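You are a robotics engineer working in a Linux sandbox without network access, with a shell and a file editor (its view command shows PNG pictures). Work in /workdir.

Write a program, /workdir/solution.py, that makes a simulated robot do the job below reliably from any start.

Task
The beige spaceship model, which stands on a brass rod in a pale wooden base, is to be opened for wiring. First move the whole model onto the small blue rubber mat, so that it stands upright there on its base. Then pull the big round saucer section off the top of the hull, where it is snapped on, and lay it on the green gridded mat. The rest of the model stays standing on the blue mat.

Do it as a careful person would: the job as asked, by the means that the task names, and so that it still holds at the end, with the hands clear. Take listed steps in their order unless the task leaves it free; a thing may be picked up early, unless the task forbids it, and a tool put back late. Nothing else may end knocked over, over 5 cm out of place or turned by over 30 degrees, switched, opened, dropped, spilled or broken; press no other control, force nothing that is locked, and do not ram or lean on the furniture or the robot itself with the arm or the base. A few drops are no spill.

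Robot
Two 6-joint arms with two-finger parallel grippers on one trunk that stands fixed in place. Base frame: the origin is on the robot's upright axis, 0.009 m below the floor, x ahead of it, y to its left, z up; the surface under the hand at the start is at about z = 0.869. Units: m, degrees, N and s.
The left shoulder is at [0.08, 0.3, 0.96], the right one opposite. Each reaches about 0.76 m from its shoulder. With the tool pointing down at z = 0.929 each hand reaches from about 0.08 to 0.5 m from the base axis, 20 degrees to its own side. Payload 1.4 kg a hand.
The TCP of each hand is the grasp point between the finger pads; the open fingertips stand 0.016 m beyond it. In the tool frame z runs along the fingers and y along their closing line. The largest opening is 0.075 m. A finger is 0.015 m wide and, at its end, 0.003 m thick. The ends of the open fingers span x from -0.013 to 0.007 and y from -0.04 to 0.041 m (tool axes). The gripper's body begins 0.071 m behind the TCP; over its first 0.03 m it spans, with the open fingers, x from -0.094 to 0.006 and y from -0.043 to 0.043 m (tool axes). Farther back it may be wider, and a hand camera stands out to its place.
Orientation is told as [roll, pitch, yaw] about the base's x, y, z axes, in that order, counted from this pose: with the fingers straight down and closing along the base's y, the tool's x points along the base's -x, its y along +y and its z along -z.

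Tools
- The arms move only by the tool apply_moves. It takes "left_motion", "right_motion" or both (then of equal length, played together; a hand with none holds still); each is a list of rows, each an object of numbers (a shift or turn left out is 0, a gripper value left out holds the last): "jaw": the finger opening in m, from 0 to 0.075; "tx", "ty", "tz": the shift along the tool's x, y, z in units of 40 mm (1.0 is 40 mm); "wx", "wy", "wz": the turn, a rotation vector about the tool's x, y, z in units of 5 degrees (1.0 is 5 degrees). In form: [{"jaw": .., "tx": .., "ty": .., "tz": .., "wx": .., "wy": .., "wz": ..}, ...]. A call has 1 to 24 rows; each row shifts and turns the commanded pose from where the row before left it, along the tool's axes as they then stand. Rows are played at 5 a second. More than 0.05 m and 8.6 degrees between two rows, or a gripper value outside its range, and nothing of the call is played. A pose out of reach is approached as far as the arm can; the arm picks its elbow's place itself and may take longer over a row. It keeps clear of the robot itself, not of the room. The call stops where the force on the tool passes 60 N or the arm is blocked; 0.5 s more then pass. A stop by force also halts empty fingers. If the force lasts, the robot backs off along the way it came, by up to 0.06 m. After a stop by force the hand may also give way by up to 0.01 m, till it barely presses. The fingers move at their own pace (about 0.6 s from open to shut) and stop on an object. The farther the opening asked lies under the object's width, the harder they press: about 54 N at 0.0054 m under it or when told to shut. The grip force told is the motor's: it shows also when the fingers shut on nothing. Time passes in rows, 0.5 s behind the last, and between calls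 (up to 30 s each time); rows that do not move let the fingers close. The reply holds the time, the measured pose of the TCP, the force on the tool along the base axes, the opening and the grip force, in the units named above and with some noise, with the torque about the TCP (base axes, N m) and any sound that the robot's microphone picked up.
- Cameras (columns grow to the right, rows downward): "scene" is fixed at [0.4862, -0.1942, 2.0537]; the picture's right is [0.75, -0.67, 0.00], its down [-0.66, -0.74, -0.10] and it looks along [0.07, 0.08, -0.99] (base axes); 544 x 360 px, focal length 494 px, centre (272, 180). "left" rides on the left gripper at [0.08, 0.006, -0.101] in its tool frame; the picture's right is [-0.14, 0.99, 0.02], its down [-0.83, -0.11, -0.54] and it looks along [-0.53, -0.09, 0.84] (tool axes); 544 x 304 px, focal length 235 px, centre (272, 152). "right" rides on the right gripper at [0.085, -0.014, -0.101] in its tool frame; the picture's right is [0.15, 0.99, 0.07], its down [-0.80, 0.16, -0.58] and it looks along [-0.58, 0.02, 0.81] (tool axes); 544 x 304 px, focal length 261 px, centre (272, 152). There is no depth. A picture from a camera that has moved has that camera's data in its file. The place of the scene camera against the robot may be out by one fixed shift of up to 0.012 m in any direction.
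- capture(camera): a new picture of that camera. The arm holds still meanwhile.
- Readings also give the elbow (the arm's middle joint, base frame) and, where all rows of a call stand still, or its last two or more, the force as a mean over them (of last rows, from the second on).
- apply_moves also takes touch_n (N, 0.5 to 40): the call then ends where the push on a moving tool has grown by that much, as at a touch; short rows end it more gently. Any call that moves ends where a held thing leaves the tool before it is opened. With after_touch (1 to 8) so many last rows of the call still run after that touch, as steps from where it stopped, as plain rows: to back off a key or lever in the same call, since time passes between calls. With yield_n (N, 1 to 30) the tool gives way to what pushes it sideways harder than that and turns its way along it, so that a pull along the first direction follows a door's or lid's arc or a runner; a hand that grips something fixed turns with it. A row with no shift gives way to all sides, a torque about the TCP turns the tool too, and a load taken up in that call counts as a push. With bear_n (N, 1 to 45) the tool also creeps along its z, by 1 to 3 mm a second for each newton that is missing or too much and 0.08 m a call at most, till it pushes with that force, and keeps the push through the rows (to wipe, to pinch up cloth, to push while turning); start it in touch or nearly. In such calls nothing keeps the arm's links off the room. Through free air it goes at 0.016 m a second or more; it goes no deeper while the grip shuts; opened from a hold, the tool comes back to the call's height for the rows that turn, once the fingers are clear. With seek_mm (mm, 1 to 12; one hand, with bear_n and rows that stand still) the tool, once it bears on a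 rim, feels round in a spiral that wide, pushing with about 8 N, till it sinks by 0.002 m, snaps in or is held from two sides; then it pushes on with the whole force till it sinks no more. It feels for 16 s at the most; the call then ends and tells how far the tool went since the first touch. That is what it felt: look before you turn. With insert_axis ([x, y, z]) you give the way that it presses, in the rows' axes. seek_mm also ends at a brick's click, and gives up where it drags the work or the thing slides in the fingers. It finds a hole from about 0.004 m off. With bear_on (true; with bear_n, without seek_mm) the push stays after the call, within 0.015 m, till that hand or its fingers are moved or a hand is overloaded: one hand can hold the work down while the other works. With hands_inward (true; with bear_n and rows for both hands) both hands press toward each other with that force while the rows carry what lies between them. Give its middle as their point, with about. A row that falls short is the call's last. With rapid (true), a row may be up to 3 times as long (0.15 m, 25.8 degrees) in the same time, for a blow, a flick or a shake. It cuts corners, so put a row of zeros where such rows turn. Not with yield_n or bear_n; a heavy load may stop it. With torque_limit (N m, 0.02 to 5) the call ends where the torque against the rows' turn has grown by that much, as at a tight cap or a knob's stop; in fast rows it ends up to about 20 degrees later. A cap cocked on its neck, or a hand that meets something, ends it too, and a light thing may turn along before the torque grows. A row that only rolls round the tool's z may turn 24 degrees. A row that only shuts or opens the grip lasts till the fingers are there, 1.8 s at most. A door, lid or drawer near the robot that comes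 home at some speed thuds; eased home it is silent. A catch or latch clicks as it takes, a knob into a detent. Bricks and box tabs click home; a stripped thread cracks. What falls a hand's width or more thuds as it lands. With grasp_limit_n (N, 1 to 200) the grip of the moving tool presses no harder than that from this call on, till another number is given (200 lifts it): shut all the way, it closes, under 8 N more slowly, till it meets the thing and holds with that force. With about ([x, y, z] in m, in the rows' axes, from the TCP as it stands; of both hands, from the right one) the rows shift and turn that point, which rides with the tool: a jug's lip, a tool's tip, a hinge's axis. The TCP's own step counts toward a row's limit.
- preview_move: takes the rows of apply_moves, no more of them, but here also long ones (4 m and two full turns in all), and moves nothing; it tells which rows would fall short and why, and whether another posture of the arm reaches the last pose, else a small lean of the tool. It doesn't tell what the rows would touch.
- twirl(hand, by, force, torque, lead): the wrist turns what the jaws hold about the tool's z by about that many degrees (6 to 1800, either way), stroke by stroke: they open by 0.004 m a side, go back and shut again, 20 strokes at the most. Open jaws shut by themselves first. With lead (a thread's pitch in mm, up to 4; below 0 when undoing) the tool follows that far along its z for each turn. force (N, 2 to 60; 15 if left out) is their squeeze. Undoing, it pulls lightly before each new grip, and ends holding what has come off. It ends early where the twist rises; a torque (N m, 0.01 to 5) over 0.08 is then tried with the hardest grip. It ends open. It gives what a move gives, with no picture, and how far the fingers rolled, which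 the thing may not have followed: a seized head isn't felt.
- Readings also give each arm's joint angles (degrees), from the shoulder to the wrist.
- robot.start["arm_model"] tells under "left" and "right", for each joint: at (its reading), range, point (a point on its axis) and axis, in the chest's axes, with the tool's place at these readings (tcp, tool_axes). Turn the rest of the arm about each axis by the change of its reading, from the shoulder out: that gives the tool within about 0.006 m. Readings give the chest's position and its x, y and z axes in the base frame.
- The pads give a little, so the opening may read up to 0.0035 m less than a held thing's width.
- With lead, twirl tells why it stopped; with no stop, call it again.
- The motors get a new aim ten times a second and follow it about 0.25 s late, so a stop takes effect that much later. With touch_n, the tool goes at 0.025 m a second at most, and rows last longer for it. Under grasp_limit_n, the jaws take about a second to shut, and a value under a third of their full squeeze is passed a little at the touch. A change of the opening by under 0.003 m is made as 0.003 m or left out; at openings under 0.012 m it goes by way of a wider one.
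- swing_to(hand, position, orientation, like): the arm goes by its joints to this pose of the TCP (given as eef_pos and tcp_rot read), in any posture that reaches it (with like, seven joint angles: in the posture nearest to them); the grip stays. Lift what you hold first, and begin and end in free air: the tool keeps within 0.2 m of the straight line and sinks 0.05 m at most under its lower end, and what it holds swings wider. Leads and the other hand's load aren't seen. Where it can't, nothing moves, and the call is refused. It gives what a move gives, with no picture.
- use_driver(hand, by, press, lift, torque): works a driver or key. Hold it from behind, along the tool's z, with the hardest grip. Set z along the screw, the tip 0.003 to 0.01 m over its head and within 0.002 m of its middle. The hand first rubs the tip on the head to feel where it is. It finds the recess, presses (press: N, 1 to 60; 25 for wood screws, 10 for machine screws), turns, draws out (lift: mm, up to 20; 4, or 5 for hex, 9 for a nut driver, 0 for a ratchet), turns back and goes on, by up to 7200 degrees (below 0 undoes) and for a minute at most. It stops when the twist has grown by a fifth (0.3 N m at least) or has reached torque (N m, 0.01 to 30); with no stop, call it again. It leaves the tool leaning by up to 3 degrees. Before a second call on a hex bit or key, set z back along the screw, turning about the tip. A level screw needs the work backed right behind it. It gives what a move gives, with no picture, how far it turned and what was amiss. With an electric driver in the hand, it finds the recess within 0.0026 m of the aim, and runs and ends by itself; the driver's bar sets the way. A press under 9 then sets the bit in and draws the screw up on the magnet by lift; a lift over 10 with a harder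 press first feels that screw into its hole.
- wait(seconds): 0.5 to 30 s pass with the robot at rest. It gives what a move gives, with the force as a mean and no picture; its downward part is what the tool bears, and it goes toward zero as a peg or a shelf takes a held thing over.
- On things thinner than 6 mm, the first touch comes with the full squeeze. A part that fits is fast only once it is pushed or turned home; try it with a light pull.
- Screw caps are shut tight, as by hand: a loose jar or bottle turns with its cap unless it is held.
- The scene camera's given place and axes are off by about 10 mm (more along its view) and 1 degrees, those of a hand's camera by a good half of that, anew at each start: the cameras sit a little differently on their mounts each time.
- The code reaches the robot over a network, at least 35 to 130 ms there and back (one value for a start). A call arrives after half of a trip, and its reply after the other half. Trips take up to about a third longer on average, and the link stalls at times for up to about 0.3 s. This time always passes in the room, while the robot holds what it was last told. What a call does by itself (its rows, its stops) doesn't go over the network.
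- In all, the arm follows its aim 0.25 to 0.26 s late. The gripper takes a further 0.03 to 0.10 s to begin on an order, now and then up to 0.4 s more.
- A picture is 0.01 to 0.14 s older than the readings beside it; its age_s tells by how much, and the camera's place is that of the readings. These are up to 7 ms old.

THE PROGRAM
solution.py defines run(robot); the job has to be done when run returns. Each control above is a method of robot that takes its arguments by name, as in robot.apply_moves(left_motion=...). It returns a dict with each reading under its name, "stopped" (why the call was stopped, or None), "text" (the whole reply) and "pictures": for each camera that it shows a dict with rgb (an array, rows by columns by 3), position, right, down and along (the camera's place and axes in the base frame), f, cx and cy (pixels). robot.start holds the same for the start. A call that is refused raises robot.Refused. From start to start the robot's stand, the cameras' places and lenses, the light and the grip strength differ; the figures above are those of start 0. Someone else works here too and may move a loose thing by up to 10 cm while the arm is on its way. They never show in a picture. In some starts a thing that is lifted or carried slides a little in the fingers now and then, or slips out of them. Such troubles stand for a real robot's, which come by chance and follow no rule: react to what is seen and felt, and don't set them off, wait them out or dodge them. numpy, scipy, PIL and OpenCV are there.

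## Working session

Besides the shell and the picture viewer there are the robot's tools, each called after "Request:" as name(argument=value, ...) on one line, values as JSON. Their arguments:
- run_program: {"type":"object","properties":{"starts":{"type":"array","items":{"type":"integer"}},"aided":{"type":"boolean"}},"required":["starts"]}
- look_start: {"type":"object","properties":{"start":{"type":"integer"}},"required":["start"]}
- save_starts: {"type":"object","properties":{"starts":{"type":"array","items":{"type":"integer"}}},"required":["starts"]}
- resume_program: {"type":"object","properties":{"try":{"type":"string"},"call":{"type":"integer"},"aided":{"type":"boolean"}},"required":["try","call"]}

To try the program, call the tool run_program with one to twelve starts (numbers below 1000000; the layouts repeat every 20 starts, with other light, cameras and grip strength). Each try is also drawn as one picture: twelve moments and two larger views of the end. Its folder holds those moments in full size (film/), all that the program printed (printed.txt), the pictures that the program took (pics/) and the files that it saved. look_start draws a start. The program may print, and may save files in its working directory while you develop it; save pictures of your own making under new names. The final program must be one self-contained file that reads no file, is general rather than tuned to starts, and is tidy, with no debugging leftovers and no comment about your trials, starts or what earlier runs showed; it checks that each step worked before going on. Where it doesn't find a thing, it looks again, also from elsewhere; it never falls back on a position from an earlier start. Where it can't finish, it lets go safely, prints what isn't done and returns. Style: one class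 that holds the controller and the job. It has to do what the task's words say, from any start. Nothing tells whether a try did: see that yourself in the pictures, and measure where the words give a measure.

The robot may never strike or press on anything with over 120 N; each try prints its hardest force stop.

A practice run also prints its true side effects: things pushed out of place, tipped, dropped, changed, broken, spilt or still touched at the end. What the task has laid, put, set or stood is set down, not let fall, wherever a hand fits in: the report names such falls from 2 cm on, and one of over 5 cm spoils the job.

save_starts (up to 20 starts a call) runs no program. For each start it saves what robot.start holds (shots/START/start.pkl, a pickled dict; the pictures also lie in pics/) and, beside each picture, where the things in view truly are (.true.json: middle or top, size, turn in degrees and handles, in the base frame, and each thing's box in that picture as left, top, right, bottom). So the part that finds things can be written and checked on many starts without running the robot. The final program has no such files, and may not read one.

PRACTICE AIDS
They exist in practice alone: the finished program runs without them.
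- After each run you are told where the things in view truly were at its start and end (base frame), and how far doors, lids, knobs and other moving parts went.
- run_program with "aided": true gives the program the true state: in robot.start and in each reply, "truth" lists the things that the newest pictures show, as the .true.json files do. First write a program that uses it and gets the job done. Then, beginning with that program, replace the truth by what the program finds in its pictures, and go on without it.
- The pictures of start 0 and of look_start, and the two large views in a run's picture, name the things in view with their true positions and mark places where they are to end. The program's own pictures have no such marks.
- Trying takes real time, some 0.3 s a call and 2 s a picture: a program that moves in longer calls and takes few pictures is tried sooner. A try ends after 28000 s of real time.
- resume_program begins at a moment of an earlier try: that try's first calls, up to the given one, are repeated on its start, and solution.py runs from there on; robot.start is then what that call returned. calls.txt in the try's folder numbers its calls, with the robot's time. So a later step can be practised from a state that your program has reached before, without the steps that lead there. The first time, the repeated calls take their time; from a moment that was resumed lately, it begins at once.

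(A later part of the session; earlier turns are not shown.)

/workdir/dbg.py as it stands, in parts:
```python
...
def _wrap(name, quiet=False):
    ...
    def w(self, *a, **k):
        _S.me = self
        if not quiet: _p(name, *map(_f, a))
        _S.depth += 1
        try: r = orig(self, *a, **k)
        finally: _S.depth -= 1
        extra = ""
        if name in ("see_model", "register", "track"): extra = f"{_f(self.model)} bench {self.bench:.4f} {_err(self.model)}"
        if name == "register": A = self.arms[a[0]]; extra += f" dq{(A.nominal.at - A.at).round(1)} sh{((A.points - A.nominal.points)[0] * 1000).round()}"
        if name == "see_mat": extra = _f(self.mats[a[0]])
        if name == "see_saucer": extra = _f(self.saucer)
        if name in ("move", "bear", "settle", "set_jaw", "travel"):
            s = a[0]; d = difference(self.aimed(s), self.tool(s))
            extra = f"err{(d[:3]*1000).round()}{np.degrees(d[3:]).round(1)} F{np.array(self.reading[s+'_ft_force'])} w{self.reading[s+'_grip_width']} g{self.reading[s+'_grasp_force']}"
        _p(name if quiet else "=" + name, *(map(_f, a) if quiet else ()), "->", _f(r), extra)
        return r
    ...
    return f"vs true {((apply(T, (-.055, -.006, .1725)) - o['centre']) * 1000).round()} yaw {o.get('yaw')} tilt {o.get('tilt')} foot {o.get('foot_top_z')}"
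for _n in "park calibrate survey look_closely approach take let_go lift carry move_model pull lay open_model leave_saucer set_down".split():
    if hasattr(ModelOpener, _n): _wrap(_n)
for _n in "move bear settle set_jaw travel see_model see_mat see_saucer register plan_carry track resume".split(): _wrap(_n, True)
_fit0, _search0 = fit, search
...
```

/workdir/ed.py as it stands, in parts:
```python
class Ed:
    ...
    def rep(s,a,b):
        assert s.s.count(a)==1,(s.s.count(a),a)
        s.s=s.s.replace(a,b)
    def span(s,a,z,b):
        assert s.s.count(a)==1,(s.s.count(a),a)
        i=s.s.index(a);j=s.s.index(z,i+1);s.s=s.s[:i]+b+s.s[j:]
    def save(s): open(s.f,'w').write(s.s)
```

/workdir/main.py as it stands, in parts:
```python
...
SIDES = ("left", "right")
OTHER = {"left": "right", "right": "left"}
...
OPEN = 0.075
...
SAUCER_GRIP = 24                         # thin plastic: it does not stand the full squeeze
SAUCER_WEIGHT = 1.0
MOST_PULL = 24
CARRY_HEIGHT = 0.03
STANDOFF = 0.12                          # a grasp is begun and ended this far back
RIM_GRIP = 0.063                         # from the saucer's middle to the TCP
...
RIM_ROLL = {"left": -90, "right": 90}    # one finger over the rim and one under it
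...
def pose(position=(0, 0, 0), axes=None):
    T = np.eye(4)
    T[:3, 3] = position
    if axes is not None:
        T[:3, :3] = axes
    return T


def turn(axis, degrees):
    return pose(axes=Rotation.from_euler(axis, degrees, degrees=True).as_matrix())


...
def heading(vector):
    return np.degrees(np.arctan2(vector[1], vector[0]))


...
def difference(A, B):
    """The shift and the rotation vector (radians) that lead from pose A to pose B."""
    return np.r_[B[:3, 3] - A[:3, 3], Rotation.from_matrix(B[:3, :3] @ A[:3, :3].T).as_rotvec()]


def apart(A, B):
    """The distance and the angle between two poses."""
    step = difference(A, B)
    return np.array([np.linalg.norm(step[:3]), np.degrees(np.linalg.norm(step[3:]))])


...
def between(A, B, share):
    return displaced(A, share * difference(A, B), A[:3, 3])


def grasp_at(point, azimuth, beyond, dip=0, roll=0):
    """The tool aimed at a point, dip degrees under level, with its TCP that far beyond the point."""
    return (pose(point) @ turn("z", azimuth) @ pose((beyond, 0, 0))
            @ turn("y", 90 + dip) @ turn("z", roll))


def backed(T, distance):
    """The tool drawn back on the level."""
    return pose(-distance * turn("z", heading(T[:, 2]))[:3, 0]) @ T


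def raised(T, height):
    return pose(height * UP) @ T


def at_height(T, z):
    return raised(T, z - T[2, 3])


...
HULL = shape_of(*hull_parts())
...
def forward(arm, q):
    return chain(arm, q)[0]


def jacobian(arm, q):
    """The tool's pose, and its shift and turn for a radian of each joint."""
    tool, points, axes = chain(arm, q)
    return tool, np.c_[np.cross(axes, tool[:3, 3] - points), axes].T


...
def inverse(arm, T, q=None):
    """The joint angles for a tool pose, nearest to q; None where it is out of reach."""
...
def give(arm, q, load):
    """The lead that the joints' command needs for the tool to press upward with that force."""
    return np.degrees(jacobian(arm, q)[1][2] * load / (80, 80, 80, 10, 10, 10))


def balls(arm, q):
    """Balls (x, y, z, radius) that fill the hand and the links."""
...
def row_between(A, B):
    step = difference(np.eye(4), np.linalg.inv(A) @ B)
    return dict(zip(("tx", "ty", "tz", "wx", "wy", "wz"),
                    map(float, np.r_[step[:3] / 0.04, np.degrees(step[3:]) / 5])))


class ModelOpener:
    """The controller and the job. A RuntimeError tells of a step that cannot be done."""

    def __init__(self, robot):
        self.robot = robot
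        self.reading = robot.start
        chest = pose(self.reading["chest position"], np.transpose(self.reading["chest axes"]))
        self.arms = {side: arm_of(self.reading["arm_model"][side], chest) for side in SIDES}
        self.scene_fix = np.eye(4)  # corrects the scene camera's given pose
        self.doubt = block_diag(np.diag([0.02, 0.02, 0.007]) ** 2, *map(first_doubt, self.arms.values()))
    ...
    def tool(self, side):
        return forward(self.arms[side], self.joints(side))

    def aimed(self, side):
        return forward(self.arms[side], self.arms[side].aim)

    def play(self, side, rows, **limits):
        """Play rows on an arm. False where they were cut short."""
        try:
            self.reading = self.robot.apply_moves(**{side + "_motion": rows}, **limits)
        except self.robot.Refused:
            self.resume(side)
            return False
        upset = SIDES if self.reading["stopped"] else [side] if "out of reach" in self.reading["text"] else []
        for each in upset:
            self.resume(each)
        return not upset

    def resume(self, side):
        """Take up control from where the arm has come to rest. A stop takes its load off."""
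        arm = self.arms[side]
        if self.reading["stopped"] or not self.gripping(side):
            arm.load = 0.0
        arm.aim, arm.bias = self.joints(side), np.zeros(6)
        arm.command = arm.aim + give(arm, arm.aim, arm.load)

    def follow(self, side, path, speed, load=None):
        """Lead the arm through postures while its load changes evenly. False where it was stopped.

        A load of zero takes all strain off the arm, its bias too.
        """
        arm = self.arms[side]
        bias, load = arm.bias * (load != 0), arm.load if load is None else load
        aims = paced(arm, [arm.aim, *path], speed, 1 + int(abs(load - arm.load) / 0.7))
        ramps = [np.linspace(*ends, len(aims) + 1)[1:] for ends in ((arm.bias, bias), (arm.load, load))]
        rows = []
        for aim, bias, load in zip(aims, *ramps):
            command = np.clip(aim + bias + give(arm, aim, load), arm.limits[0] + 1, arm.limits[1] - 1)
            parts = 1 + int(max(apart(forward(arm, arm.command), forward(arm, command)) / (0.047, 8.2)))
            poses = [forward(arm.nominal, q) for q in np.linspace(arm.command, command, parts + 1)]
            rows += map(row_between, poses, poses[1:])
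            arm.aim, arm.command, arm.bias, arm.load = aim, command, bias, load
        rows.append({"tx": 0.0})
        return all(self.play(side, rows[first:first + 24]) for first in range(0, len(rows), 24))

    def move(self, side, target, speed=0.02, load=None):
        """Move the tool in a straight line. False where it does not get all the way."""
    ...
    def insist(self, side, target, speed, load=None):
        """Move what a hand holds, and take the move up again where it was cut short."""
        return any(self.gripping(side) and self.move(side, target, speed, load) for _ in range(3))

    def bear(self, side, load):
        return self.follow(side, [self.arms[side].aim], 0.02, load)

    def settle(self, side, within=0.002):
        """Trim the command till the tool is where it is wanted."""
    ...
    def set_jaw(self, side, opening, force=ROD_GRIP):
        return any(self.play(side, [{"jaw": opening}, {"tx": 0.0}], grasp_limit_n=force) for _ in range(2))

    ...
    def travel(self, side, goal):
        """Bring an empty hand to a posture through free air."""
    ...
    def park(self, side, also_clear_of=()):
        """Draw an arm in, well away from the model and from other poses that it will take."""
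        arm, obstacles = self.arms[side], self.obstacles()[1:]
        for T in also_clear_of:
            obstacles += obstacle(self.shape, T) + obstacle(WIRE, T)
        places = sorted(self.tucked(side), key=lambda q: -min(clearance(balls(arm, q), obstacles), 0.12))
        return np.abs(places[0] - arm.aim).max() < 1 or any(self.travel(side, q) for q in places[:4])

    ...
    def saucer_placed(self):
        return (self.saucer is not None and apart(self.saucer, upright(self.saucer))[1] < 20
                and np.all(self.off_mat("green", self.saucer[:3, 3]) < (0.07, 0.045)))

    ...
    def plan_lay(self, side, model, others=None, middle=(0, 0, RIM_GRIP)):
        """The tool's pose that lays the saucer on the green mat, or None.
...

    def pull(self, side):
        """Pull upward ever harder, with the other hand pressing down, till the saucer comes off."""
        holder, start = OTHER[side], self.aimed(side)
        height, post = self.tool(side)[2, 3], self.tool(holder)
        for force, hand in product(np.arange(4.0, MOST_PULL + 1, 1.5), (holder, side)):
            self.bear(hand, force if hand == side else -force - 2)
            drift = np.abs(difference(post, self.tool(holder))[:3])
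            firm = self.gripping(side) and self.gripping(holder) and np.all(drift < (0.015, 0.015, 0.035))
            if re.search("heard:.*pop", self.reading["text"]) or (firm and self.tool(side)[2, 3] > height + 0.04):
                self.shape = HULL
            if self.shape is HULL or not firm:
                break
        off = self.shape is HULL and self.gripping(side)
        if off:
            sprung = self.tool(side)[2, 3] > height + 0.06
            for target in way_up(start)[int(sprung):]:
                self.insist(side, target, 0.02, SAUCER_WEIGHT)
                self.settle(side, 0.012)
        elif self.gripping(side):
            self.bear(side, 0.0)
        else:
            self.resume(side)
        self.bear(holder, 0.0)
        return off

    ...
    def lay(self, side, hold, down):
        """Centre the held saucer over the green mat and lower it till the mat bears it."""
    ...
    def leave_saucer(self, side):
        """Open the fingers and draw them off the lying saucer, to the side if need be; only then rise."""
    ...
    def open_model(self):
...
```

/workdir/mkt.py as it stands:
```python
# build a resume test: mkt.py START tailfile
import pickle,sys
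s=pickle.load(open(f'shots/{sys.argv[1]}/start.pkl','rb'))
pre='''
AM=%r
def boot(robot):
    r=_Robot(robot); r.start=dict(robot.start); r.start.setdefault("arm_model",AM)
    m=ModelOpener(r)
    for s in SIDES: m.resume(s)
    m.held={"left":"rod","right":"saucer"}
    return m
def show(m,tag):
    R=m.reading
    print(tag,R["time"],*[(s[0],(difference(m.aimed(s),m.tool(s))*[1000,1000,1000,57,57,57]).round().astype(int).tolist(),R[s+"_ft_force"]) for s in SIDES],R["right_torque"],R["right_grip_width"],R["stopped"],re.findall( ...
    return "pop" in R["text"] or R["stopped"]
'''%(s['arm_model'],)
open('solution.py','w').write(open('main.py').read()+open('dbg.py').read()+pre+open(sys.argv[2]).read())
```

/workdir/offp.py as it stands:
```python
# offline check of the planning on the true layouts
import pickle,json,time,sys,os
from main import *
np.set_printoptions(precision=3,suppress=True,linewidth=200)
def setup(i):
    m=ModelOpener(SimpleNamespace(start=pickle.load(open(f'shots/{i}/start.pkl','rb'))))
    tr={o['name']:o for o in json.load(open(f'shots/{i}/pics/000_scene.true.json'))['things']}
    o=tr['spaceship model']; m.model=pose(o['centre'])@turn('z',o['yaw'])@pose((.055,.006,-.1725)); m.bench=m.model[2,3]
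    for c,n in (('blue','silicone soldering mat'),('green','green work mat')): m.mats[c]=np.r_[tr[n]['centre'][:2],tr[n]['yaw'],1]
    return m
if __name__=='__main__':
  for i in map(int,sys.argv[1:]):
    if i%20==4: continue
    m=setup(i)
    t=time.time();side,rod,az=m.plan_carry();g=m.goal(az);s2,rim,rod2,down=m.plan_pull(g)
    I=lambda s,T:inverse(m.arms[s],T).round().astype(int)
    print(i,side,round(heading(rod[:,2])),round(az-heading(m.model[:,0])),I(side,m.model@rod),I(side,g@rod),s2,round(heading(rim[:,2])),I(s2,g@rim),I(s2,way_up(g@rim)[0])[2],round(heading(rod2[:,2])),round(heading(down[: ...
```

Request:
resume_program(try="021_start41", call=104)

```text
start 41: the program ran to its end; ended at 157 s after 4 calls; force stops 0; side effects: saucer is still touched; model is still touched; picture: runs/023_start41/film.png
truly, at the start (base frame, m): spaceship model middle [0.73, 0.219, 1.032], turned -84.0 degrees; soldering mat top [0.497, 0.322, 0.862], turned -78.0 degrees; silicone soldering mat middle [0.497, 0.322, 0.862], turned -84.0 degrees; green work mat middle [0.466, -0.054, 0.861], turned -84.0 degrees; blue led board middle [0.663, -0.518, 0.865], turned -62.0 degrees; black lead middle [0.719, -0.171, 0.863]; long clip jaw middle [0.748, -0.259, 0.867], turned to -0.0 degrees (shut 0.0, open 22.0); red lead middle [0.73, -0.174, 0.864]; long crocodile clip middle [0.76, -0.253, 0.862], turned -153.0 degrees; red clip lead middle [0.815, -0.168, 0.863]; wiring note middle [0.732, -0.017, 0.86], its own corners [[0.624, 0.036, 0.86], [0.64, -0.093, 0.86], [0.839, -0.069, 0.86], [0.823, 0.06, 0.86]], 100% lying open; red led board middle [0.68, -0.644, 0.865], turned -84.0 degrees
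truly, at the end (base frame, m): spaceship model middle [0.474, 0.35, 1.037], turned -53.0 degrees; soldering mat top [0.497, 0.322, 0.862], turned -78.0 degrees; saucer section middle [0.537, 0.172, 1.412], turned -51.0 degrees; silicone soldering mat middle [0.497, 0.322, 0.862], turned -84.0 degrees; strip of masking tape middle [0.412, 0.445, 1.207], turned -53.0 degrees; grey paint lid middle [0.85, 0.509, 0.904], turned -40.0 degrees; green work mat middle [0.466, -0.054, 0.861], turned -84.0 degrees; clamp lever middle [0.882, 0.233, 0.866], turned to -0.0 degrees (shut 0.0, open 42.0); grey paint pot middle [0.85, 0.509, 0.883], turned -40.0 degrees; wiring note middle [0.732, -0.017, 0.86], its own corners [[0.624, 0.036, 0.86], [0.64, -0.093, 0.86], [0.839, -0.069, 0.86], [0.823, 0.06, 0.86]], 100% lying open; small spring clamp middle [0.905, 0.228, 0.865], turned -96.0 degrees
truly, parts that move: long clip jaw turns from 0 (shut) to 22 (open) degrees: -0 at the start, -0 to -0 on the way, -0 at the end; heat dial turns from 0 (shut) to 270 (open) degrees: 0 at the start, 0 to 0 on the way, 0 at the end; red rocker switch turns from -12 (shut) to 12 (open) degrees: -12 at the start, -12 to -12 on the way, -12 at the end; clamp lever turns from 0 (shut) to 42 (open) degrees: -0 at the start, -0 to -0 on the way, -0 at the end
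12 146.9 ('l', [-1, 2, -8, 0, 1, 0], [3.2, -0.2, 12.8]) ('r', [0, -2, 8, 1, -1, 0], [-2.1, -2.2, -6.7]) [-0.34, 0.22, -0.01] 0.0297 None []
14 150.3 ('l', [-1, 0, -8, 0, 1, 0], [0.2, 0.1, 12.8]) ('r', [0, -2, 8, 1, -1, 0], [-2.4, -4.0, -10.1]) [-0.06, 0.06, -0.03] 0.0297 None []
16 153.7 ('l', [-2, 1, -8, 0, 1, 0], [-0.2, 0.6, 13.5]) ('r', [0, -1, 8, 1, -1, 0], [-0.7, -0.6, -7.0]) [-0.22, 0.02, 0.04] 0.0295 None []
18 157.2 ('l', [-1, 1, -8, 0, 1, 0], [4.0, -0.6, 13.5]) ('r', [-41, -49, 157, 22, -15, 1], [1.4, 0.8, 2.5]) [-0.05, 0.09, 0.04] 0.0295 None ['heard: pop']
```

```bash
cd /workdir && cat > t2.py <<'E'
K=np.array((80,80,80,10,10,10))
def both(m,loads):
    rows={s:[] for s in SIDES}
    for l,r,tq in loads:
        for s,load in zip(SIDES,(l,r)):
            arm=m.arms[s]; c=arm.aim+arm.bias+give(arm,arm.aim,load)
            if s=="right":
                T,J=jacobian(arm,arm.aim); c=c+np.degrees(J[3:].T@(T[:3,:3]@tq)/K)
            rows[s].append(row_between(forward(arm.nominal,arm.command),forward(arm.nominal,c))); arm.command,arm.load=c,load
    m.reading=m.robot.apply_moves(left_motion=rows["left"],right_motion=rows["right"])
def run(robot):
    m=boot(robot); z=np.zeros(3)
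    print(m.tool("right").round(2))
    both(m,[(-f-2,f,z) for f in np.linspace(0.5,11,20)]); show(m,11)
    for t in (0.3,0.6):
      for ax in (0,2,1):
        for sg in (1,-1):
            tq=np.eye(3)[ax]*sg*t
            both(m,[(-13,11,tq*s) for s in (.3,.6,1,1,1)])
            if show(m,tq): return
            both(m,[(-13,11,tq*s) for s in (.5,0)])
E
python3 mkt.py 41 t2.py
```

```text
(no output)
```

Request:
resume_program(try="021_start41", call=104)

```text
start 41: the program ran to its end; ended at 179 s after 25 calls; force stops 0; side effects: saucer is still touched; model is still touched; picture: runs/024_start41/film.png
truly, at the start (base frame, m): spaceship model middle [0.73, 0.219, 1.032], turned -84.0 degrees; soldering mat top [0.497, 0.322, 0.862], turned -78.0 degrees; silicone soldering mat middle [0.497, 0.322, 0.862], turned -84.0 degrees; green work mat middle [0.466, -0.054, 0.861], turned -84.0 degrees; blue led board middle [0.663, -0.518, 0.865], turned -62.0 degrees; black lead middle [0.719, -0.171, 0.863]; long clip jaw middle [0.748, -0.259, 0.867], turned to -0.0 degrees (shut 0.0, open 22.0); red lead middle [0.73, -0.174, 0.864]; long crocodile clip middle [0.76, -0.253, 0.862], turned -153.0 degrees; red clip lead middle [0.815, -0.168, 0.863]; wiring note middle [0.732, -0.017, 0.86], its own corners [[0.624, 0.036, 0.86], [0.64, -0.093, 0.86], [0.839, -0.069, 0.86], [0.823, 0.06, 0.86]], 100% lying open; red led board middle [0.68, -0.644, 0.865], turned -84.0 degrees
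truly, at the end (base frame, m): spaceship model middle [0.473, 0.351, 1.037], turned -53.0 degrees; fine enamelled wire middle [0.461, 0.323, 1.042]; saucer section middle [0.578, 0.221, 1.23], turned -53.0 degrees; deflector dish middle [0.567, 0.236, 1.186], turned -53.0 degrees; strip of masking tape middle [0.41, 0.446, 1.207], turned -53.0 degrees; grey paint lid middle [0.85, 0.509, 0.904], turned -40.0 degrees; green work mat middle [0.466, -0.054, 0.861], turned -84.0 degrees; clamp lever middle [0.882, 0.233, 0.866], turned to -0.0 degrees (shut 0.0, open 42.0); grey paint pot middle [0.85, 0.509, 0.883], turned -40.0 degrees; wiring note middle [0.732, -0.017, 0.86], its own corners [[0.624, 0.036, 0.86], [0.64, -0.093, 0.86], [0.839, -0.069, 0.86], [0.823, 0.06, 0.86]], 100% lying open; small spring clamp middle [0.905, 0.228, 0.865], turned -96.0 degrees
truly, parts that move: long clip jaw turns from 0 (shut) to 22 (open) degrees: -0 at the start, -0 to -0 on the way, -0 at the end; clamp lever turns from 0 (shut) to 42 (open) degrees: -0 at the start, -0 to -0 on the way, -0 at the end
[[-0.43 -0.02  0.9   0.51]
 [ 0.9  -0.04  0.43  0.19]
 [ 0.02  1.    0.03  1.25]
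 [ 0.    0.    0.    1.  ]]
11 146.9 ('l', [-2, 2, -7, 0, 1, 0], [4.5, -0.5, 12.7]) ('r', [0, -2, 7, 1, -1, 0], [-7.4, -7.8, -10.5]) [-0.35, 0.02, -0.06] 0.0297 None []
[0.3 0.  0. ] 148.5 ('l', [-2, 2, -7, 0, 1, 0], [4.4, 0.4, 13.4]) ('r', [0, -2, 7, 1, -1, 0], [-1.7, -0.7, -6.7]) [-0.23, 0.1, -0.09] 0.0297 None []
[-0.3 -0.  -0. ] 151.2 ('l', [-2, 2, -7, 0, 1, 0], [3.3, 0.9, 13.3]) ('r', [0, -2, 8, 1, -1, 0], [-5.0, -4.5, -10.4]) [0.01, -0.07, -0.05] 0.0297 None []
[0.  0.  0.3] 153.8 ('l', [-2, 2, -7, 0, 1, 0], [2.6, 0.2, 13.0]) ('r', [-1, -1, 8, 1, -1, 0], [-3.2, -3.7, -8.7]) [-0.26, -0.08, -0.02] 0.0297 None []
[-0.  -0.  -0.3] 156.4 ('l', [-2, 2, -7, 0, 1, 0], [2.4, 0.4, 13.3]) ('r', [-1, -2, 7, 1, -1, 0], [-2.1, -1.4, -6.6]) [-0.06, 0.25, -0.05] 0.0297 None []
[0.  0.3 0. ] 159.1 ('l', [-2, 2, -7, 0, 1, 0], [1.4, -0.1, 13.4]) ('r', [-2, 0, 7, 1, -1, 0], [-2.7, -3.0, -9.0]) [-0.2, 0.05, -0.12] 0.0297 None []
[-0.  -0.3 -0. ] 161.7 ('l', [-2, 2, -7, 0, 1, 0], [2.4, 0.7, 13.3]) ('r', [0, -3, 8, 1, -1, 0], [1.9, 2.0, -4.2]) [-0.17, 0.15, 0.16] 0.0297 None []
[0.6 0.  0. ] 164.3 ('l', [-2, 2, -7, 0, 1, 0], [1.8, -0.1, 12.5]) ('r', [-1, -1, 6, 1, -1, 0], [-2.4, -3.4, -8.8]) [-0.03, -0.17, 0.04] 0.0297 None []
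[-0.6 -0.  -0. ] 167.0 ('l', [-2, 2, -7, 0, 1, 0], [1.3, 0.7, 13.5]) ('r', [0, -3, 8, 1, -1, 0], [-0.7, 1.3, -4.7]) [-0.32, 0.3, -0.04] 0.0297 None []
[0.  0.  0.6] 169.6 ('l', [-2, 2, -7, 0, 1, 0], [2.1, 0.1, 13.5]) ('r', [-1, -1, 8, 2, -1, 0], [-5.1, -5.5, -11.4]) [-0.4, -0.19, 0.02] 0.0297 None []
[-0.  -0.  -0.6] 172.2 ('l', [-2, 2, -7, 0, 1, 0], [1.8, -0.7, 11.8]) ('r', [-1, -2, 7, 1, -1, 0], [4.6, 4.7, -1.7]) [0.17, 0.38, -0.03] 0.0295 None []
[0.  0.6 0. ] 174.8 ('l', [-2, 2, -7, 0, 1, 0], [1.6, -0.9, 12.5]) ('r', [-3, 1, 8, 1, -1, 0], [3.3, 2.4, -2.5]) [-0.42, 0.28, -0.19] 0.0295 None []
[-0.  -0.6 -0. ] 177.5 ('l', [-2, 2, -7, 0, 1, 0], [2.3, -0.2, 12.5]) ('r', [1, -3, 7, 1, -1, -1], [0.9, 2.5, -4.2]) [-0.2, 0.06, 0.16] 0.0295 None []
```

```bash
cd /workdir && cp main.py main_v3.py && cat ed.py && python3 - <<'E'
from ed import Ed
e=Ed()
e.rep('''MOST_PULL = 24
''','''STEADY_PULL = 13                         # an arm that rests under more strain counts as blocked
MOST_PULL = 24
MOST_PRESS = 20
''')
e.rep('''                    map(float, np.r_[step[:3] / 0.04, np.degrees(step[3:]) / 5])))

''','''                    map(float, np.r_[step[:3] / 0.04, np.degrees(step[3:]) / 5])))


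def advance(arm, aim, bias, load):
    """Set the next state of an arm's control, and give the rows that lead there."""
    command = np.clip(aim + bias + give(arm, aim, load), arm.limits[0] + 1, arm.limits[1] - 1)
    parts = 1 + int(max(apart(forward(arm, arm.command), forward(arm, command)) / (0.047, 8.2)))
    poses = [forward(arm.nominal, q) for q in np.linspace(arm.command, command, parts + 1)]
    arm.aim, arm.command, arm.bias, arm.load = aim, command, bias, load
    return list(map(row_between, poses, poses[1:]))

''')
e.rep('''    def play(self, side, rows, **limits):
        """Play rows on an arm. False where they were cut short."""
        try:
            self.reading = self.robot.apply_moves(**{side + "_motion": rows}, **limits)
        except self.robot.Refused:
            self.resume(side)
            return False
        upset = SIDES if self.reading["stopped"] else [side] if "out of reach" in self.reading["text"] else []
        for each in upset:
            self.resume(each)
        return not upset
''','''    def play(self, rows, **limits):
        """Play the rows given for one arm or for both. False where they were cut short."""
        try:
            self.reading = self.robot.apply_moves(**{side + "_motion": rows[side] for side in rows}, **limits)
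            upset = SIDES if self.reading["stopped"] else rows if "out of reach" in self.reading["text"] else ()
        except self.robot.Refused:
            upset = rows
        for side in upset:
            self.resume(side)
        return not upset
''')
e.rep('''        rows = []
        for aim, bias, load in zip(aims, *ramps):
            command = np.clip(aim + bias + give(arm, aim, load), arm.limits[0] + 1, arm.limits[1] - 1)
            parts = 1 + int(max(apart(forward(arm, arm.command), forward(arm, command)) / (0.047, 8.2)))
            poses = [forward(arm.nominal, q) for q in np.linspace(arm.command, command, parts + 1)]
            rows += map(row_between, poses, poses[1:])
            arm.aim, arm.command, arm.bias, arm.load = aim, command, bias, load
        rows.append({"tx": 0.0})
        return all(self.play(side, rows[first:first + 24]) for first in range(0, len(rows), 24))
''','''        rows = [row for state in zip(aims, *ramps) for row in advance(arm, *state)] + [{"tx": 0.0}]
        return all(self.play({side: rows[first:first + 24]}) for first in range(0, len(rows), 24))
''')
e.rep('''self.play(side, [{"jaw": opening}, {"tx": 0.0}], grasp_limit_n=force)''','''self.play({side: [{"jaw": opening}, {"tx": 0.0}]}, grasp_limit_n=force)''')
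e.rep('''    def pull(self, side):
        """Pull upward ever harder, with the other hand pressing down, till the saucer comes off."""
''','''    def tug(self, side, peak):
        """Pull upward with that force for a moment, while the other hand presses down."""
        rising = np.arange(peak, self.arms[side].load, -1.0)[::-1]
        forces = np.r_[rising, peak, np.arange(peak, STEADY_PULL, -1.5), min(peak, STEADY_PULL)]
        rows = {}
        for hand, loads in ((side, forces), (OTHER[side], -np.minimum(forces + 2, MOST_PRESS))):
            arm = self.arms[hand]
            rows[hand] = [row for load in loads for row in advance(arm, arm.aim, arm.bias, load)]
        count = max(map(len, rows.values()))
        return self.play({hand: own + [{"tx": 0.0}] * (count - len(own)) for hand, own in rows.items()})

    def pull(self, side):
        """Tug ever harder till the saucer comes off. True where it is then in the hand."""
''')
e.rep('''        for force, hand in product(np.arange(4.0, MOST_PULL + 1, 1.5), (holder, side)):
            self.bear(hand, force if hand == side else -force - 2)
            drift = np.abs(difference(post, self.tool(holder))[:3])
''','''        for peak in np.arange(4.0, MOST_PULL, 1.5):
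            played = self.tug(side, peak)
            drift = np.abs(difference(post, self.tool(holder))[:3])
''')
e.rep('''            if self.shape is HULL or not firm:
''','''            if self.shape is HULL or not (played and firm):
''')
e.save()
E
sed -i 's/"move bear settle set_jaw travel see_model/"tug move bear settle set_jaw travel see_model/; s/("move", "bear", "settle"/("tug", "move", "bear", "settle"/; s/leave_saucer set_down"/leave_saucer set_down fetch_saucer"/' dbg.py; cat sm.py la.py
```

```text
class Ed:
    def __init__(s,f='main.py'): s.f=f;s.s=open(f).read()
    def rep(s,a,b):
        assert s.s.count(a)==1,(s.s.count(a),a)
        s.s=s.s.replace(a,b)
    def span(s,a,z,b):
        assert s.s.count(a)==1,(s.s.count(a),a)
        i=s.s.index(a);j=s.s.index(z,i+1);s.s=s.s[:i]+b+s.s[j:]
    def save(s): open(s.f,'w').write(s.s)
import sys,glob,re
for d in sorted(glob.glob(f'runs/{sys.argv[1]}_*'),key=lambda s:int(s.split('start')[1])):
    L=open(d+'/log.txt').read().split('\n')
    c=lambda w:sum(1 for l in L if re.search(w,l))
    print(d[5:],'carries',c(r'\] +carry'),'takes',c(r'\] +take'),'pulls',c(r'\] +pull'),'regs',c('register'),'minshare',min(float(x) for l in L for x in re.findall(r'share (\S+)',l)))
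    for i,l in enumerate(L):
        if ('!!' in l and 'None [\'heard: pop\']' not in l) or '-> False' in l or '-> None T' in l or ('TRUTH' in l and 'spaceship' not in l and 'saucer' not in l): print('    ',re.sub(' +',' ',l)[:170])
import glob,re,sys
# lay summary: saucer truth through the release
for d in sorted(glob.glob('runs/'+sys.argv[1]+'_*')):
    L=open(d+'/log.txt').read().split('\n')
    i=[k for k,l in enumerate(L) if '=lay' in l]
    if not i: print(d,'no lay');continue
    i=i[0];out=[]
    for l in L[i-2:]:
        if '=leave' in l: break
        g=re.search(r'TRUTH moved (\w+).*\] (\[.*?\]) yaw \S+ tilt (\S+)',l)
        if g: out.append(g[1][0]+g[2].replace(' ','')+'t'+g[3])
        g=re.search(r'(move|set_jaw) .*err\[ *(\S+?)\.? +(\S+?)\.? +(\S+?)\.?\].*F\[.* (\S+?) ?\] w(\S+)',l)
        if g: out.append(g[1][0]+g[4]+'/F'+g[5]+('/w'+g[6] if len(out)<2 else ''))
    print(d[9:],*out)
```

```bash
cd /workdir && python3 - <<'E'
from ed import Ed
e=Ed()
e.span('''    def plan_lay(self, side, model, others=None, middle=(0, 0, RIM_GRIP)):''','''        outward = heading(place''','''    def plan_lay(self, side, place, model, others=None, middle=(0, 0, RIM_GRIP)):
        """The tool's pose that lays the saucer at a place on the bench, or None.

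        middle is the saucer's, in the tool frame. It is aimed a little beyond the place,
        since the saucer follows the finger that is drawn from under it.
        """
        place = np.r_[place[:2], self.bench]
''')
e.rep('''self.plan_lay(side, model)''','''self.plan_lay(side, self.mats["green"], model)''')
e.rep('''            fresh = self.plan_lay(side, self.model, balls(other, other.aim), np.linalg.inv(hold)[:3, 3])
''','''            fresh = self.plan_lay(side, self.mats["green"], self.model,
                                  balls(other, other.aim), np.linalg.inv(hold)[:3, 3])
''')
e.rep('''    def get_ready(self):
''','''    def fetch_saucer(self):
        """Slide a finger under the rim of a saucer that lies elsewhere, and lay it on the green mat."""
        for side in self.nearest_first(self.saucer):
            here, down = (self.plan_lay(side, place, self.model) for place in (self.saucer[:3, 3], self.mats["green"]))
            if here is None or down is None:
                continue
            rim = at_height(backed(here, 0.012), self.bench + 0.048)
            if not self.travel(side, inverse(self.arms[side], raised(backed(rim, 0.075), 0.08))):
                continue
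            if all(self.move(side, backed(rim, distance), 0.008) and self.settle(side) for distance in (0.075, 0)):
                self.set_jaw(side, 0.0, SAUCER_GRIP)
            self.held[side] = "saucer"
            if self.insist(side, raised(rim, 0.08), 0.008, SAUCER_WEIGHT):
                self.lay(side, grasp_at(np.zeros(3), 0, -RIM_GRIP - 0.01, roll=RIM_ROLL[side]), down)
            self.leave_saucer(side)
            self.park(side)
            return
        raise RuntimeError("no hand can take up the saucer where it lies")

    def get_ready(self):
''')
e.rep('''        far, near = sorted(SIDES, key=lambda side: -np.linalg.norm(self.model[:3, 3] - self.arms[side].points[0]))
''','''        near, far = self.nearest_first(self.model)
''')
e.rep('''    def posture(self, side, poses''','''    def nearest_first(self, T):
        return sorted(SIDES, key=lambda side: np.linalg.norm(T[:3, 3] - self.arms[side].points[0]))

    def posture(self, side, poses''')
e.rep('''                self.open_model()
            else:
''','''                self.open_model()
            elif not self.saucer_placed():
                self.fetch_saucer()
            else:
''')
e.save()
E
cat main.py dbg.py > solution.py; python3 offp.py 0 5
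```

```text
0 right 75 40 [ 19  59  41 -10 124   0] [ 36  21 102 -34 101   0] right 80 [12  9 90 -9 72 90] 84 60 14 [-33   1 155 -35  48  68] [-51 -12 161 -15  33  51] 0.4s
5 left 60 30 [ 10  57  46 -13  72   0] [  2   2 128 -40  94   0] right 80 [ 47  42  44   4 115  90] 40 60 42 [ 14  13 146 -44  64  79] [  3  -1 161 -43  55  74] 1.1s
```

Request:
run_program(starts=[41,19,26,33,16,8], aided=true)

```text
start 41: the program ran to its end; ended at 202 s after 128 calls; force stops 0; side effects: none; picture: runs/025_start41/film.png
truly, at the start (base frame, m): spaceship model middle [0.73, 0.219, 1.032], turned -84.0 degrees; soldering mat top [0.497, 0.322, 0.862], turned -78.0 degrees; silicone soldering mat middle [0.497, 0.322, 0.862], turned -84.0 degrees; green work mat middle [0.466, -0.054, 0.861], turned -84.0 degrees; blue led board middle [0.663, -0.518, 0.865], turned -62.0 degrees; black lead middle [0.719, -0.171, 0.863]; long clip jaw middle [0.748, -0.259, 0.867], turned to -0.0 degrees (shut 0.0, open 22.0); red lead middle [0.73, -0.174, 0.864]; long crocodile clip middle [0.76, -0.253, 0.862], turned -153.0 degrees; red clip lead middle [0.815, -0.168, 0.863]; wiring note middle [0.732, -0.017, 0.86], its own corners [[0.624, 0.036, 0.86], [0.64, -0.093, 0.86], [0.839, -0.069, 0.86], [0.823, 0.06, 0.86]], 100% lying open; red led board middle [0.68, -0.644, 0.865], turned -84.0 degrees
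truly, at the end (base frame, m): spaceship model middle [0.475, 0.351, 1.037], turned -54.0 degrees; strip of masking tape middle [0.414, 0.446, 1.207], turned -54.0 degrees; blue led board middle [0.663, -0.518, 0.865], turned -62.0 degrees
truly, parts that move: long clip jaw turns from 0 (shut) to 22 (open) degrees: -0 at the start, -0 to -0 on the way, -0 at the end; fine current knob turns from 0 (shut) to 300 (open) degrees: 0 at the start, 0 to 0 on the way, 0 at the end; current knob turns from 0 (shut) to 300 (open) degrees: 150 at the start, 150 to 150 on the way, 150 at the end; fine voltage knob turns from 0 (shut) to 300 (open) degrees: 0 at the start, 0 to 0 on the way, 0 at the end; voltage knob turns from 0 (shut) to 300 (open) degrees: 0 at the start, 0 to 0 on the way, 0 at the end; red rocker switch turns from -12 (shut) to 12 (open) degrees: -12 at the start, -12 to -12 on the way, -12 at the end; heat dial turns from 0 (shut) to 270 (open) degrees: 0 at the start, 0 to 0 on the way, 0 at the end; power button slides from 0 (shut) to 4 (open) mm: -0 at the start, -0 to -0 on the way, -0 at the end
Done.
time 201.9

start 19: the program ran to its end; ended at 216 s after 133 calls; force stops 0; side effects: none; picture: runs/025_start19/film.png
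truly, at the start (base frame, m): spaceship model middle [0.751, -0.136, 1.034], turned -97.0 degrees; soldering mat top [0.546, 0.016, 0.865], turned -91.0 degrees; green work mat middle [0.434, -0.344, 0.863], turned -97.0 degrees; wiring note middle [0.7, -0.366, 0.862], its own corners [[0.607, -0.291, 0.862], [0.594, -0.421, 0.862], [0.793, -0.44, 0.862], [0.806, -0.311, 0.862]], 100% lying open; silicone soldering mat middle [0.546, 0.016, 0.864], turned -97.0 degrees; black lead middle [0.66, -0.508, 0.865]; long crocodile clip middle [0.665, -0.51, 0.864], turned -135.0 degrees; soft dusting brush middle [0.689, 0.484, 0.866], turned -98.0 degrees; red lead middle [0.66, -0.522, 0.865]; red clip lead middle [0.734, -0.444, 0.865]; red paint brush middle [0.774, 0.454, 0.866], turned -104.0 degrees
truly, at the end (base frame, m): spaceship model middle [0.527, 0.047, 1.039], turned -56.0 degrees; saucer section middle [0.436, -0.356, 0.887], turned -67.0 degrees; green work mat middle [0.434, -0.344, 0.863], turned -97.0 degrees; long clip jaw middle [0.657, -0.518, 0.868], turned to -0.0 degrees (shut 0.0, open 22.0); black lead middle [0.66, -0.508, 0.865]; red lead middle [0.66, -0.522, 0.865]; barrel plug middle [0.61, -0.738, 0.867], turned -163.0 degrees; long crocodile clip middle [0.665, -0.51, 0.864], turned -135.0 degrees
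truly, parts that move: long clip jaw turns from 0 (shut) to 22 (open) degrees: -0 at the start, -0 to -0 on the way, -0 at the end; fine current knob turns from 0 (shut) to 300 (open) degrees: 0 at the start, 0 to 0 on the way, 0 at the end; current knob turns from 0 (shut) to 300 (open) degrees: 150 at the start, 150 to 150 on the way, 150 at the end; fine voltage knob turns from 0 (shut) to 300 (open) degrees: 0 at the start, 0 to 0 on the way, 0 at the end; voltage knob turns from 0 (shut) to 300 (open) degrees: 0 at the start, 0 to 0 on the way, 0 at the end; power button slides from 0 (shut) to 4 (open) mm: -0 at the start, -0 to -0 on the way, -0 at the end; clamp lever turns from 0 (shut) to 42 (open) degrees: -0 at the start, -0 to -0 on the way, -0 at the end
Done.
time 216.0

start 26: the program ran to its end; ended at 214 s after 136 calls; force stops 0; side effects: none; picture: runs/025_start26/film.png
truly, at the start (base frame, m): spaceship model middle [0.716, 0.096, 1.033], turned -91.0 degrees; soldering mat top [0.497, 0.226, 0.863], turned -85.0 degrees; silicone soldering mat middle [0.497, 0.226, 0.862], turned -91.0 degrees; green work mat middle [0.422, -0.143, 0.861], turned -91.0 degrees; black lead middle [0.66, -0.29, 0.863]; red lead middle [0.662, -0.3, 0.863]; barrel plug middle [0.639, -0.517, 0.866], turned -156.0 degrees; wiring note middle [0.69, -0.138, 0.86], its own corners [[0.589, -0.073, 0.86], [0.59, -0.203, 0.86], [0.79, -0.202, 0.86], [0.789, -0.072, 0.86]], 100% lying open; red clip lead middle [0.735, -0.246, 0.861]; blue led board middle [0.575, -0.653, 0.865], turned -47.0 degrees; soft dusting brush middle [0.556, 0.679, 0.864], turned -91.0 degrees; soldering iron cord middle [0.818, -0.302, 0.898]; soldering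 iron middle [0.842, -0.297, 1.008], turned -91.0 degrees; red paint brush middle [0.689, 0.644, 0.864], turned -94.0 degrees
truly, at the end (base frame, m): spaceship model middle [0.47, 0.253, 1.037], turned -50.0 degrees; fine yellow wire middle [0.42, 0.322, 1.116]; strip of masking tape middle [0.403, 0.345, 1.208], turned -50.0 degrees; blue led board middle [0.575, -0.653, 0.865], turned -47.0 degrees; barrel plug middle [0.639, -0.517, 0.866], turned -156.0 degrees; red led board middle [0.565, -0.755, 0.865], turned -91.0 degrees; saucer section middle [0.428, -0.156, 0.885], turned -36.0 degrees; soft dusting brush middle [0.556, 0.679, 0.864], turned -91.0 degrees; green work mat middle [0.422, -0.143, 0.861], turned -91.0 degrees
truly, parts that move: fine current knob turns from 0 (shut) to 300 (open) degrees: 0 at the start, 0 to 0 on the way, 0 at the end; current knob turns from 0 (shut) to 300 (open) degrees: 150 at the start, 150 to 150 on the way, 150 at the end; fine voltage knob turns from 0 (shut) to 300 (open) degrees: 0 at the start, 0 to 0 on the way, 0 at the end; voltage knob turns from 0 (shut) to 300 (open) degrees: 0 at the start, 0 to 0 on the way, 0 at the end; clamp lever turns from 0 (shut) to 42 (open) degrees: -0 at the start, -0 to -0 on the way, -0 at the end
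Done.
time 214.0

start 33: the program ran to its end; ended at 204 s after 123 calls; force stops 0; side effects: none; picture: runs/025_start33/film.png
truly, at the start (base frame, m): spaceship model middle [0.705, 0.13, 1.025], turned -92.0 degrees; soldering mat top [0.488, 0.263, 0.856], turned -86.0 degrees; silicone soldering mat middle [0.488, 0.263, 0.855], turned -92.0 degrees; green work mat middle [0.408, -0.105, 0.854], turned -92.0 degrees; red lead middle [0.65, -0.262, 0.856]; black lead middle [0.648, -0.249, 0.856]; long crocodile clip middle [0.654, -0.283, 0.855], turned -101.0 degrees; red clip lead middle [0.718, -0.209, 0.854]; wiring note middle [0.675, -0.103, 0.853], its own corners [[0.576, -0.038, 0.853], [0.575, -0.168, 0.853], [0.775, -0.169, 0.853], [0.776, -0.039, 0.853]], 100% lying open; soldering iron cord middle [0.791, -0.278, 0.892]; soldering iron middle [0.825, -0.265, 1.001], turned -92.0 degrees; heat dial middle [0.835, -0.268, 0.892], turned to 0.0 degrees (shut 0.0, open 270.0); red paint brush middle [0.666, 0.66, 0.857], turned -80.0 degrees; strip of masking tape middle [0.715, 0.243, 1.196], turned -92.0 degrees
truly, at the end (base frame, m): spaceship model middle [0.465, 0.295, 1.03], turned -50.0 degrees; fine yellow wire middle [0.416, 0.364, 1.109]; strip of masking tape middle [0.398, 0.386, 1.201], turned -50.0 degrees; fine enamelled wire middle [0.455, 0.267, 1.035]
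truly, parts that move: heat dial turns from 0 (shut) to 270 (open) degrees: 0 at the start, 0 to 0 on the way, 0 at the end; red rocker switch turns from -12 (shut) to 12 (open) degrees: -12 at the start, -12 to -12 on the way, -12 at the end; fine voltage knob turns from 0 (shut) to 300 (open) degrees: 0 at the start, 0 to 0 on the way, 0 at the end; voltage knob turns from 0 (shut) to 300 (open) degrees: 0 at the start, 0 to 0 on the way, 0 at the end; fine current knob turns from 0 (shut) to 300 (open) degrees: 0 at the start, 0 to 0 on the way, 0 at the end; current knob turns from 0 (shut) to 300 (open) degrees: 150 at the start, 150 to 150 on the way, 150 at the end; power button slides from 0 (shut) to 4 (open) mm: -0 at the start, -0 to -0 on the way, -0 at the end; clamp lever turns from 0 (shut) to 42 (open) degrees: -0 at the start, -0 to -0 on the way, -0 at the end
Done.
time 203.4

start 16: the program ran to its end; ended at 194 s after 119 calls; force stops 0; side effects: none; picture: runs/025_start16/film.png
truly, at the start (base frame, m): spaceship model middle [0.743, -0.084, 1.037], turned -94.0 degrees; soldering mat top [0.533, 0.059, 0.868], turned -88.0 degrees; green work mat middle [0.435, -0.305, 0.866], turned -94.0 degrees; silicone soldering mat middle [0.533, 0.059, 0.867], turned -94.0 degrees; soft dusting brush middle [0.66, 0.529, 0.868], turned -73.0 degrees; red paint brush middle [0.737, 0.495, 0.868], turned -94.0 degrees; wiring note middle [0.703, -0.316, 0.865], its own corners [[0.607, -0.246, 0.865], [0.599, -0.375, 0.865], [0.799, -0.387, 0.865], [0.806, -0.257, 0.865]], 100% lying open; black lead middle [0.663, -0.466, 0.868]; red lead middle [0.663, -0.48, 0.868]; ribbed paint test plate middle [0.815, 0.462,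 0.867], turned -107.0 degrees
truly, at the end (base frame, m): spaceship model middle [0.512, 0.087, 1.042], turned -54.0 degrees; saucer section middle [0.438, -0.317, 0.89], turned -62.0 degrees; green work mat middle [0.435, -0.305, 0.866], turned -94.0 degrees; blue led board middle [0.512, -0.804, 0.869], turned -141.0 degrees; barrel plug middle [0.627, -0.692, 0.87], turned -159.0 degrees; red lead middle [0.663, -0.48, 0.868]; fine yellow wire middle [0.468, 0.159, 1.121]; black lead middle [0.663, -0.466, 0.868]; strip of masking tape middle [0.452, 0.182, 1.213], turned -54.0 degrees; soft dusting brush middle [0.66, 0.529, 0.868], turned -73.0 degrees
truly, parts that move: fine current knob turns from 0 (shut) to 300 (open) degrees: 0 at the start, 0 to 0 on the way, 0 at the end; current knob turns from 0 (shut) to 300 (open) degrees: 150 at the start, 150 to 150 on the way, 150 at the end; fine voltage knob turns from 0 (shut) to 300 (open) degrees: 0 at the start, 0 to 0 on the way, 0 at the end; voltage knob turns from 0 (shut) to 300 (open) degrees: 0 at the start, 0 to 0 on the way, 0 at the end; clamp lever turns from 0 (shut) to 42 (open) degrees: -0 at the start, -0 to -0 on the way, -0 at the end
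Done.
time 193.9

start 8: the program ran to its end; ended at 253 s after 157 calls; force stops 0; side effects: none; picture: runs/025_start8/film.png
truly, at the start (base frame, m): spaceship model middle [0.731, -0.108, 1.038], turned -92.0 degrees; soldering mat top [0.515, 0.027, 0.868], turned -86.0 degrees; green work mat middle [0.431, -0.34, 0.867], turned -92.0 degrees; soft dusting brush middle [0.615, 0.449, 0.869], turned -84.0 degrees; silicone soldering mat middle [0.515, 0.027, 0.867], turned -92.0 degrees; red paint brush middle [0.709, 0.421, 0.869], turned -123.0 degrees; wiring note middle [0.699, -0.341, 0.865], its own corners [[0.6, -0.274, 0.865], [0.598, -0.404, 0.865], [0.798, -0.408, 0.865], [0.8, -0.278, 0.865]], 100% lying open; black lead middle [0.665, -0.493, 0.868]; red lead middle [0.671, -0.5, 0.868]; sanding block middle [0.667, 0.632, 0.88], turned -92.0 degrees; ribbed paint test plate middle [0.806, 0.456, 0.868], turned -110.0 degrees
truly, at the end (base frame, m): spaceship model middle [0.492, 0.054, 1.042], turned -54.0 degrees; saucer section middle [0.446, -0.347, 0.891], turned -65.0 degrees; green work mat middle [0.431, -0.34, 0.867], turned -92.0 degrees; soft dusting brush middle [0.615, 0.449, 0.869], turned -84.0 degrees
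truly, parts that move: fine current knob turns from 0 (shut) to 300 (open) degrees: 0 at the start, 0 to 0 on the way, 0 at the end; current knob turns from 0 (shut) to 300 (open) degrees: 150 at the start, 150 to 150 on the way, 150 at the end; fine voltage knob turns from 0 (shut) to 300 (open) degrees: 0 at the start, 0 to 0 on the way, 0 at the end; voltage knob turns from 0 (shut) to 300 (open) degrees: 0 at the start, 0 to 0 on the way, 0 at the end; clamp lever turns from 0 (shut) to 42 (open) degrees: -0 at the start, -0 to -0 on the way, -0 at the end
Done.
time 252.4
```

```bash
cd /workdir && cat > pp.sh <<'E'
for d in runs/$1_*; do echo -n "$(basename $d): "; grep -A1 "heard: pop" $d/log.txt | grep tug | sed 's/.*tug \([a-z]*\) \([-0-9.]*\).*err\(\[[^]]*\]\).*/\2 \3/' | tr '\n' ';'; echo -n " blk$(grep -c 'was blocked' $d/log.txt) | "; done; echo
E
bash pp.sh 025; python3 sm.py 025; python3 la.py 025
```

```text
025_start16: 16.000 [-48. -14. 144.]; blk0 | 025_start19: 16.000 [-45.  -9. 140.]; blk0 | 025_start26: 17.500 [-44. -38. 165.]; blk0 | 025_start33: 14.500 [-33. -31. 152.]; blk0 | 025_start41: 17.500 [-39. -47. 167.]; blk0 | 025_start8: 17.500 [-47.  -8. 140.]; blk0 | 
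025_start8 carries 2 takes 4 pulls 1 regs 19 minshare 0.19
025_start16 carries 1 takes 3 pulls 1 regs 14 minshare 0.18
025_start19 carries 1 takes 3 pulls 1 regs 17 minshare 0.17
025_start26 carries 1 takes 3 pulls 1 regs 17 minshare 0.15
025_start33 carries 1 takes 3 pulls 1 regs 15 minshare 0.14
025_start41 carries 1 takes 3 pulls 1 regs 16 minshare 0.12
start16 s[0.45,-0.311,0.907]t20 m8/F2.4/w0.0291 s3/F0.8 s0/F0.5 s1/F-0.5 m-3/F-1.9 m-5/F-2.3
start19 s[0.446,-0.352,0.904]t20 m9/F3.6/w0.0299 s5/F1.7 s3/F1.7 s2/F2.7 m-3/F-2.2 m-5/F-1.3
start26 s[0.437,-0.143,0.905]t22 m10/F3.6/w0.0288 s10/F0.4 s10/F-0.3 s10/F0.1 s[0.428,-0.156,0.885]t8 m-4/F-2.5 m-6/F-2.6
start33 s[0.421,-0.096,0.896]t20 m10/F3./w0.024 s[0.419,-0.099,0.887]t16 s4/F0.4 s4/F1.2 s3/F0.5 m-2/F-2.5 m-5/F-1.8
start41 s[0.489,-0.054,0.903]t21 m10/F2.3/w0.0286 s[0.488,-0.056,0.895]t17 s4/F0.8 s4/F0.7 s3/F0.1 m-1/F-4.8 m-6/F-2.4
start8 s[0.456,-0.342,0.906]t20 m10/F4.1/w0.0237 s6/F2. s5/F2.1 s3/F1.1 m-2/F-0.4 m-5/F-2.5
```

View /workdir/runs/025_start33/film.png

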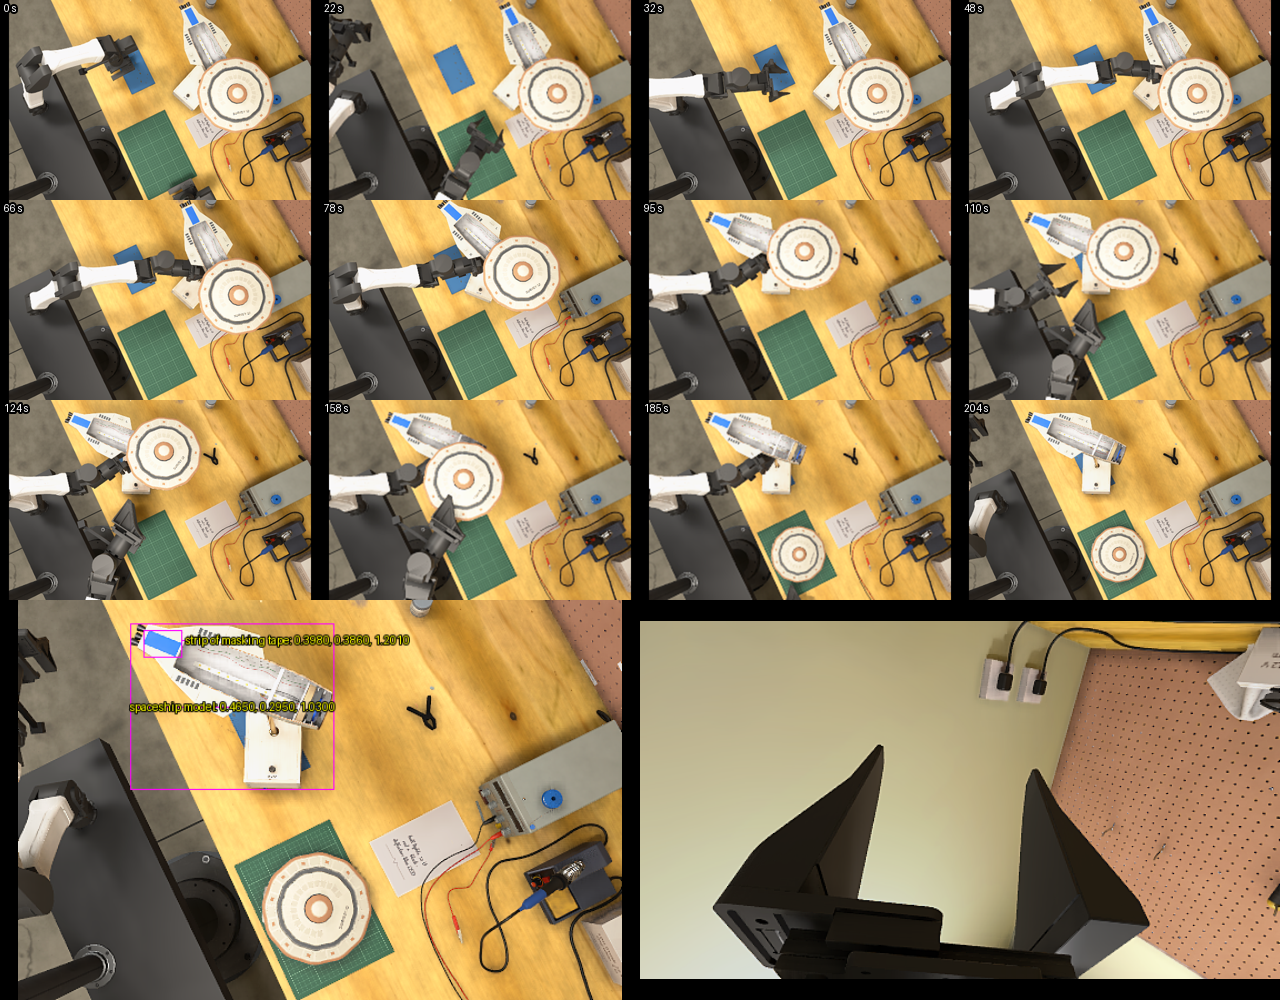

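```bash
cd /workdir && cat > t3.py <<'E'
_bring0=ModelOpener.bring
def _bring(self,side,down):
    if getattr(self,"_once",0): return _bring0(self,side,down)
    self._once=1
    start=self.aimed(side)
    swing = turn("z", heading(down[:, 2]) - heading(start[:, 2])) @ pose(axes=start[:3, :3])
    high = at_height(pose(down[:3, 3]) @ swing, min(start[2, 3], down[2, 3] + 0.33))
    f=0.25+0.5*((self.reading["time"]*7.3)%1)
    print("drop at",f)
    self.move(side,between(start,high,f),0.018)
    self.set_jaw(side,OPEN); self.set_jaw(side,0.0,SAUCER_GRIP)
    _bring0(self,side,down)
ModelOpener.bring=_bring
E
cat main.py dbg.py t3.py > solution.py
```

```text
(no output)
```

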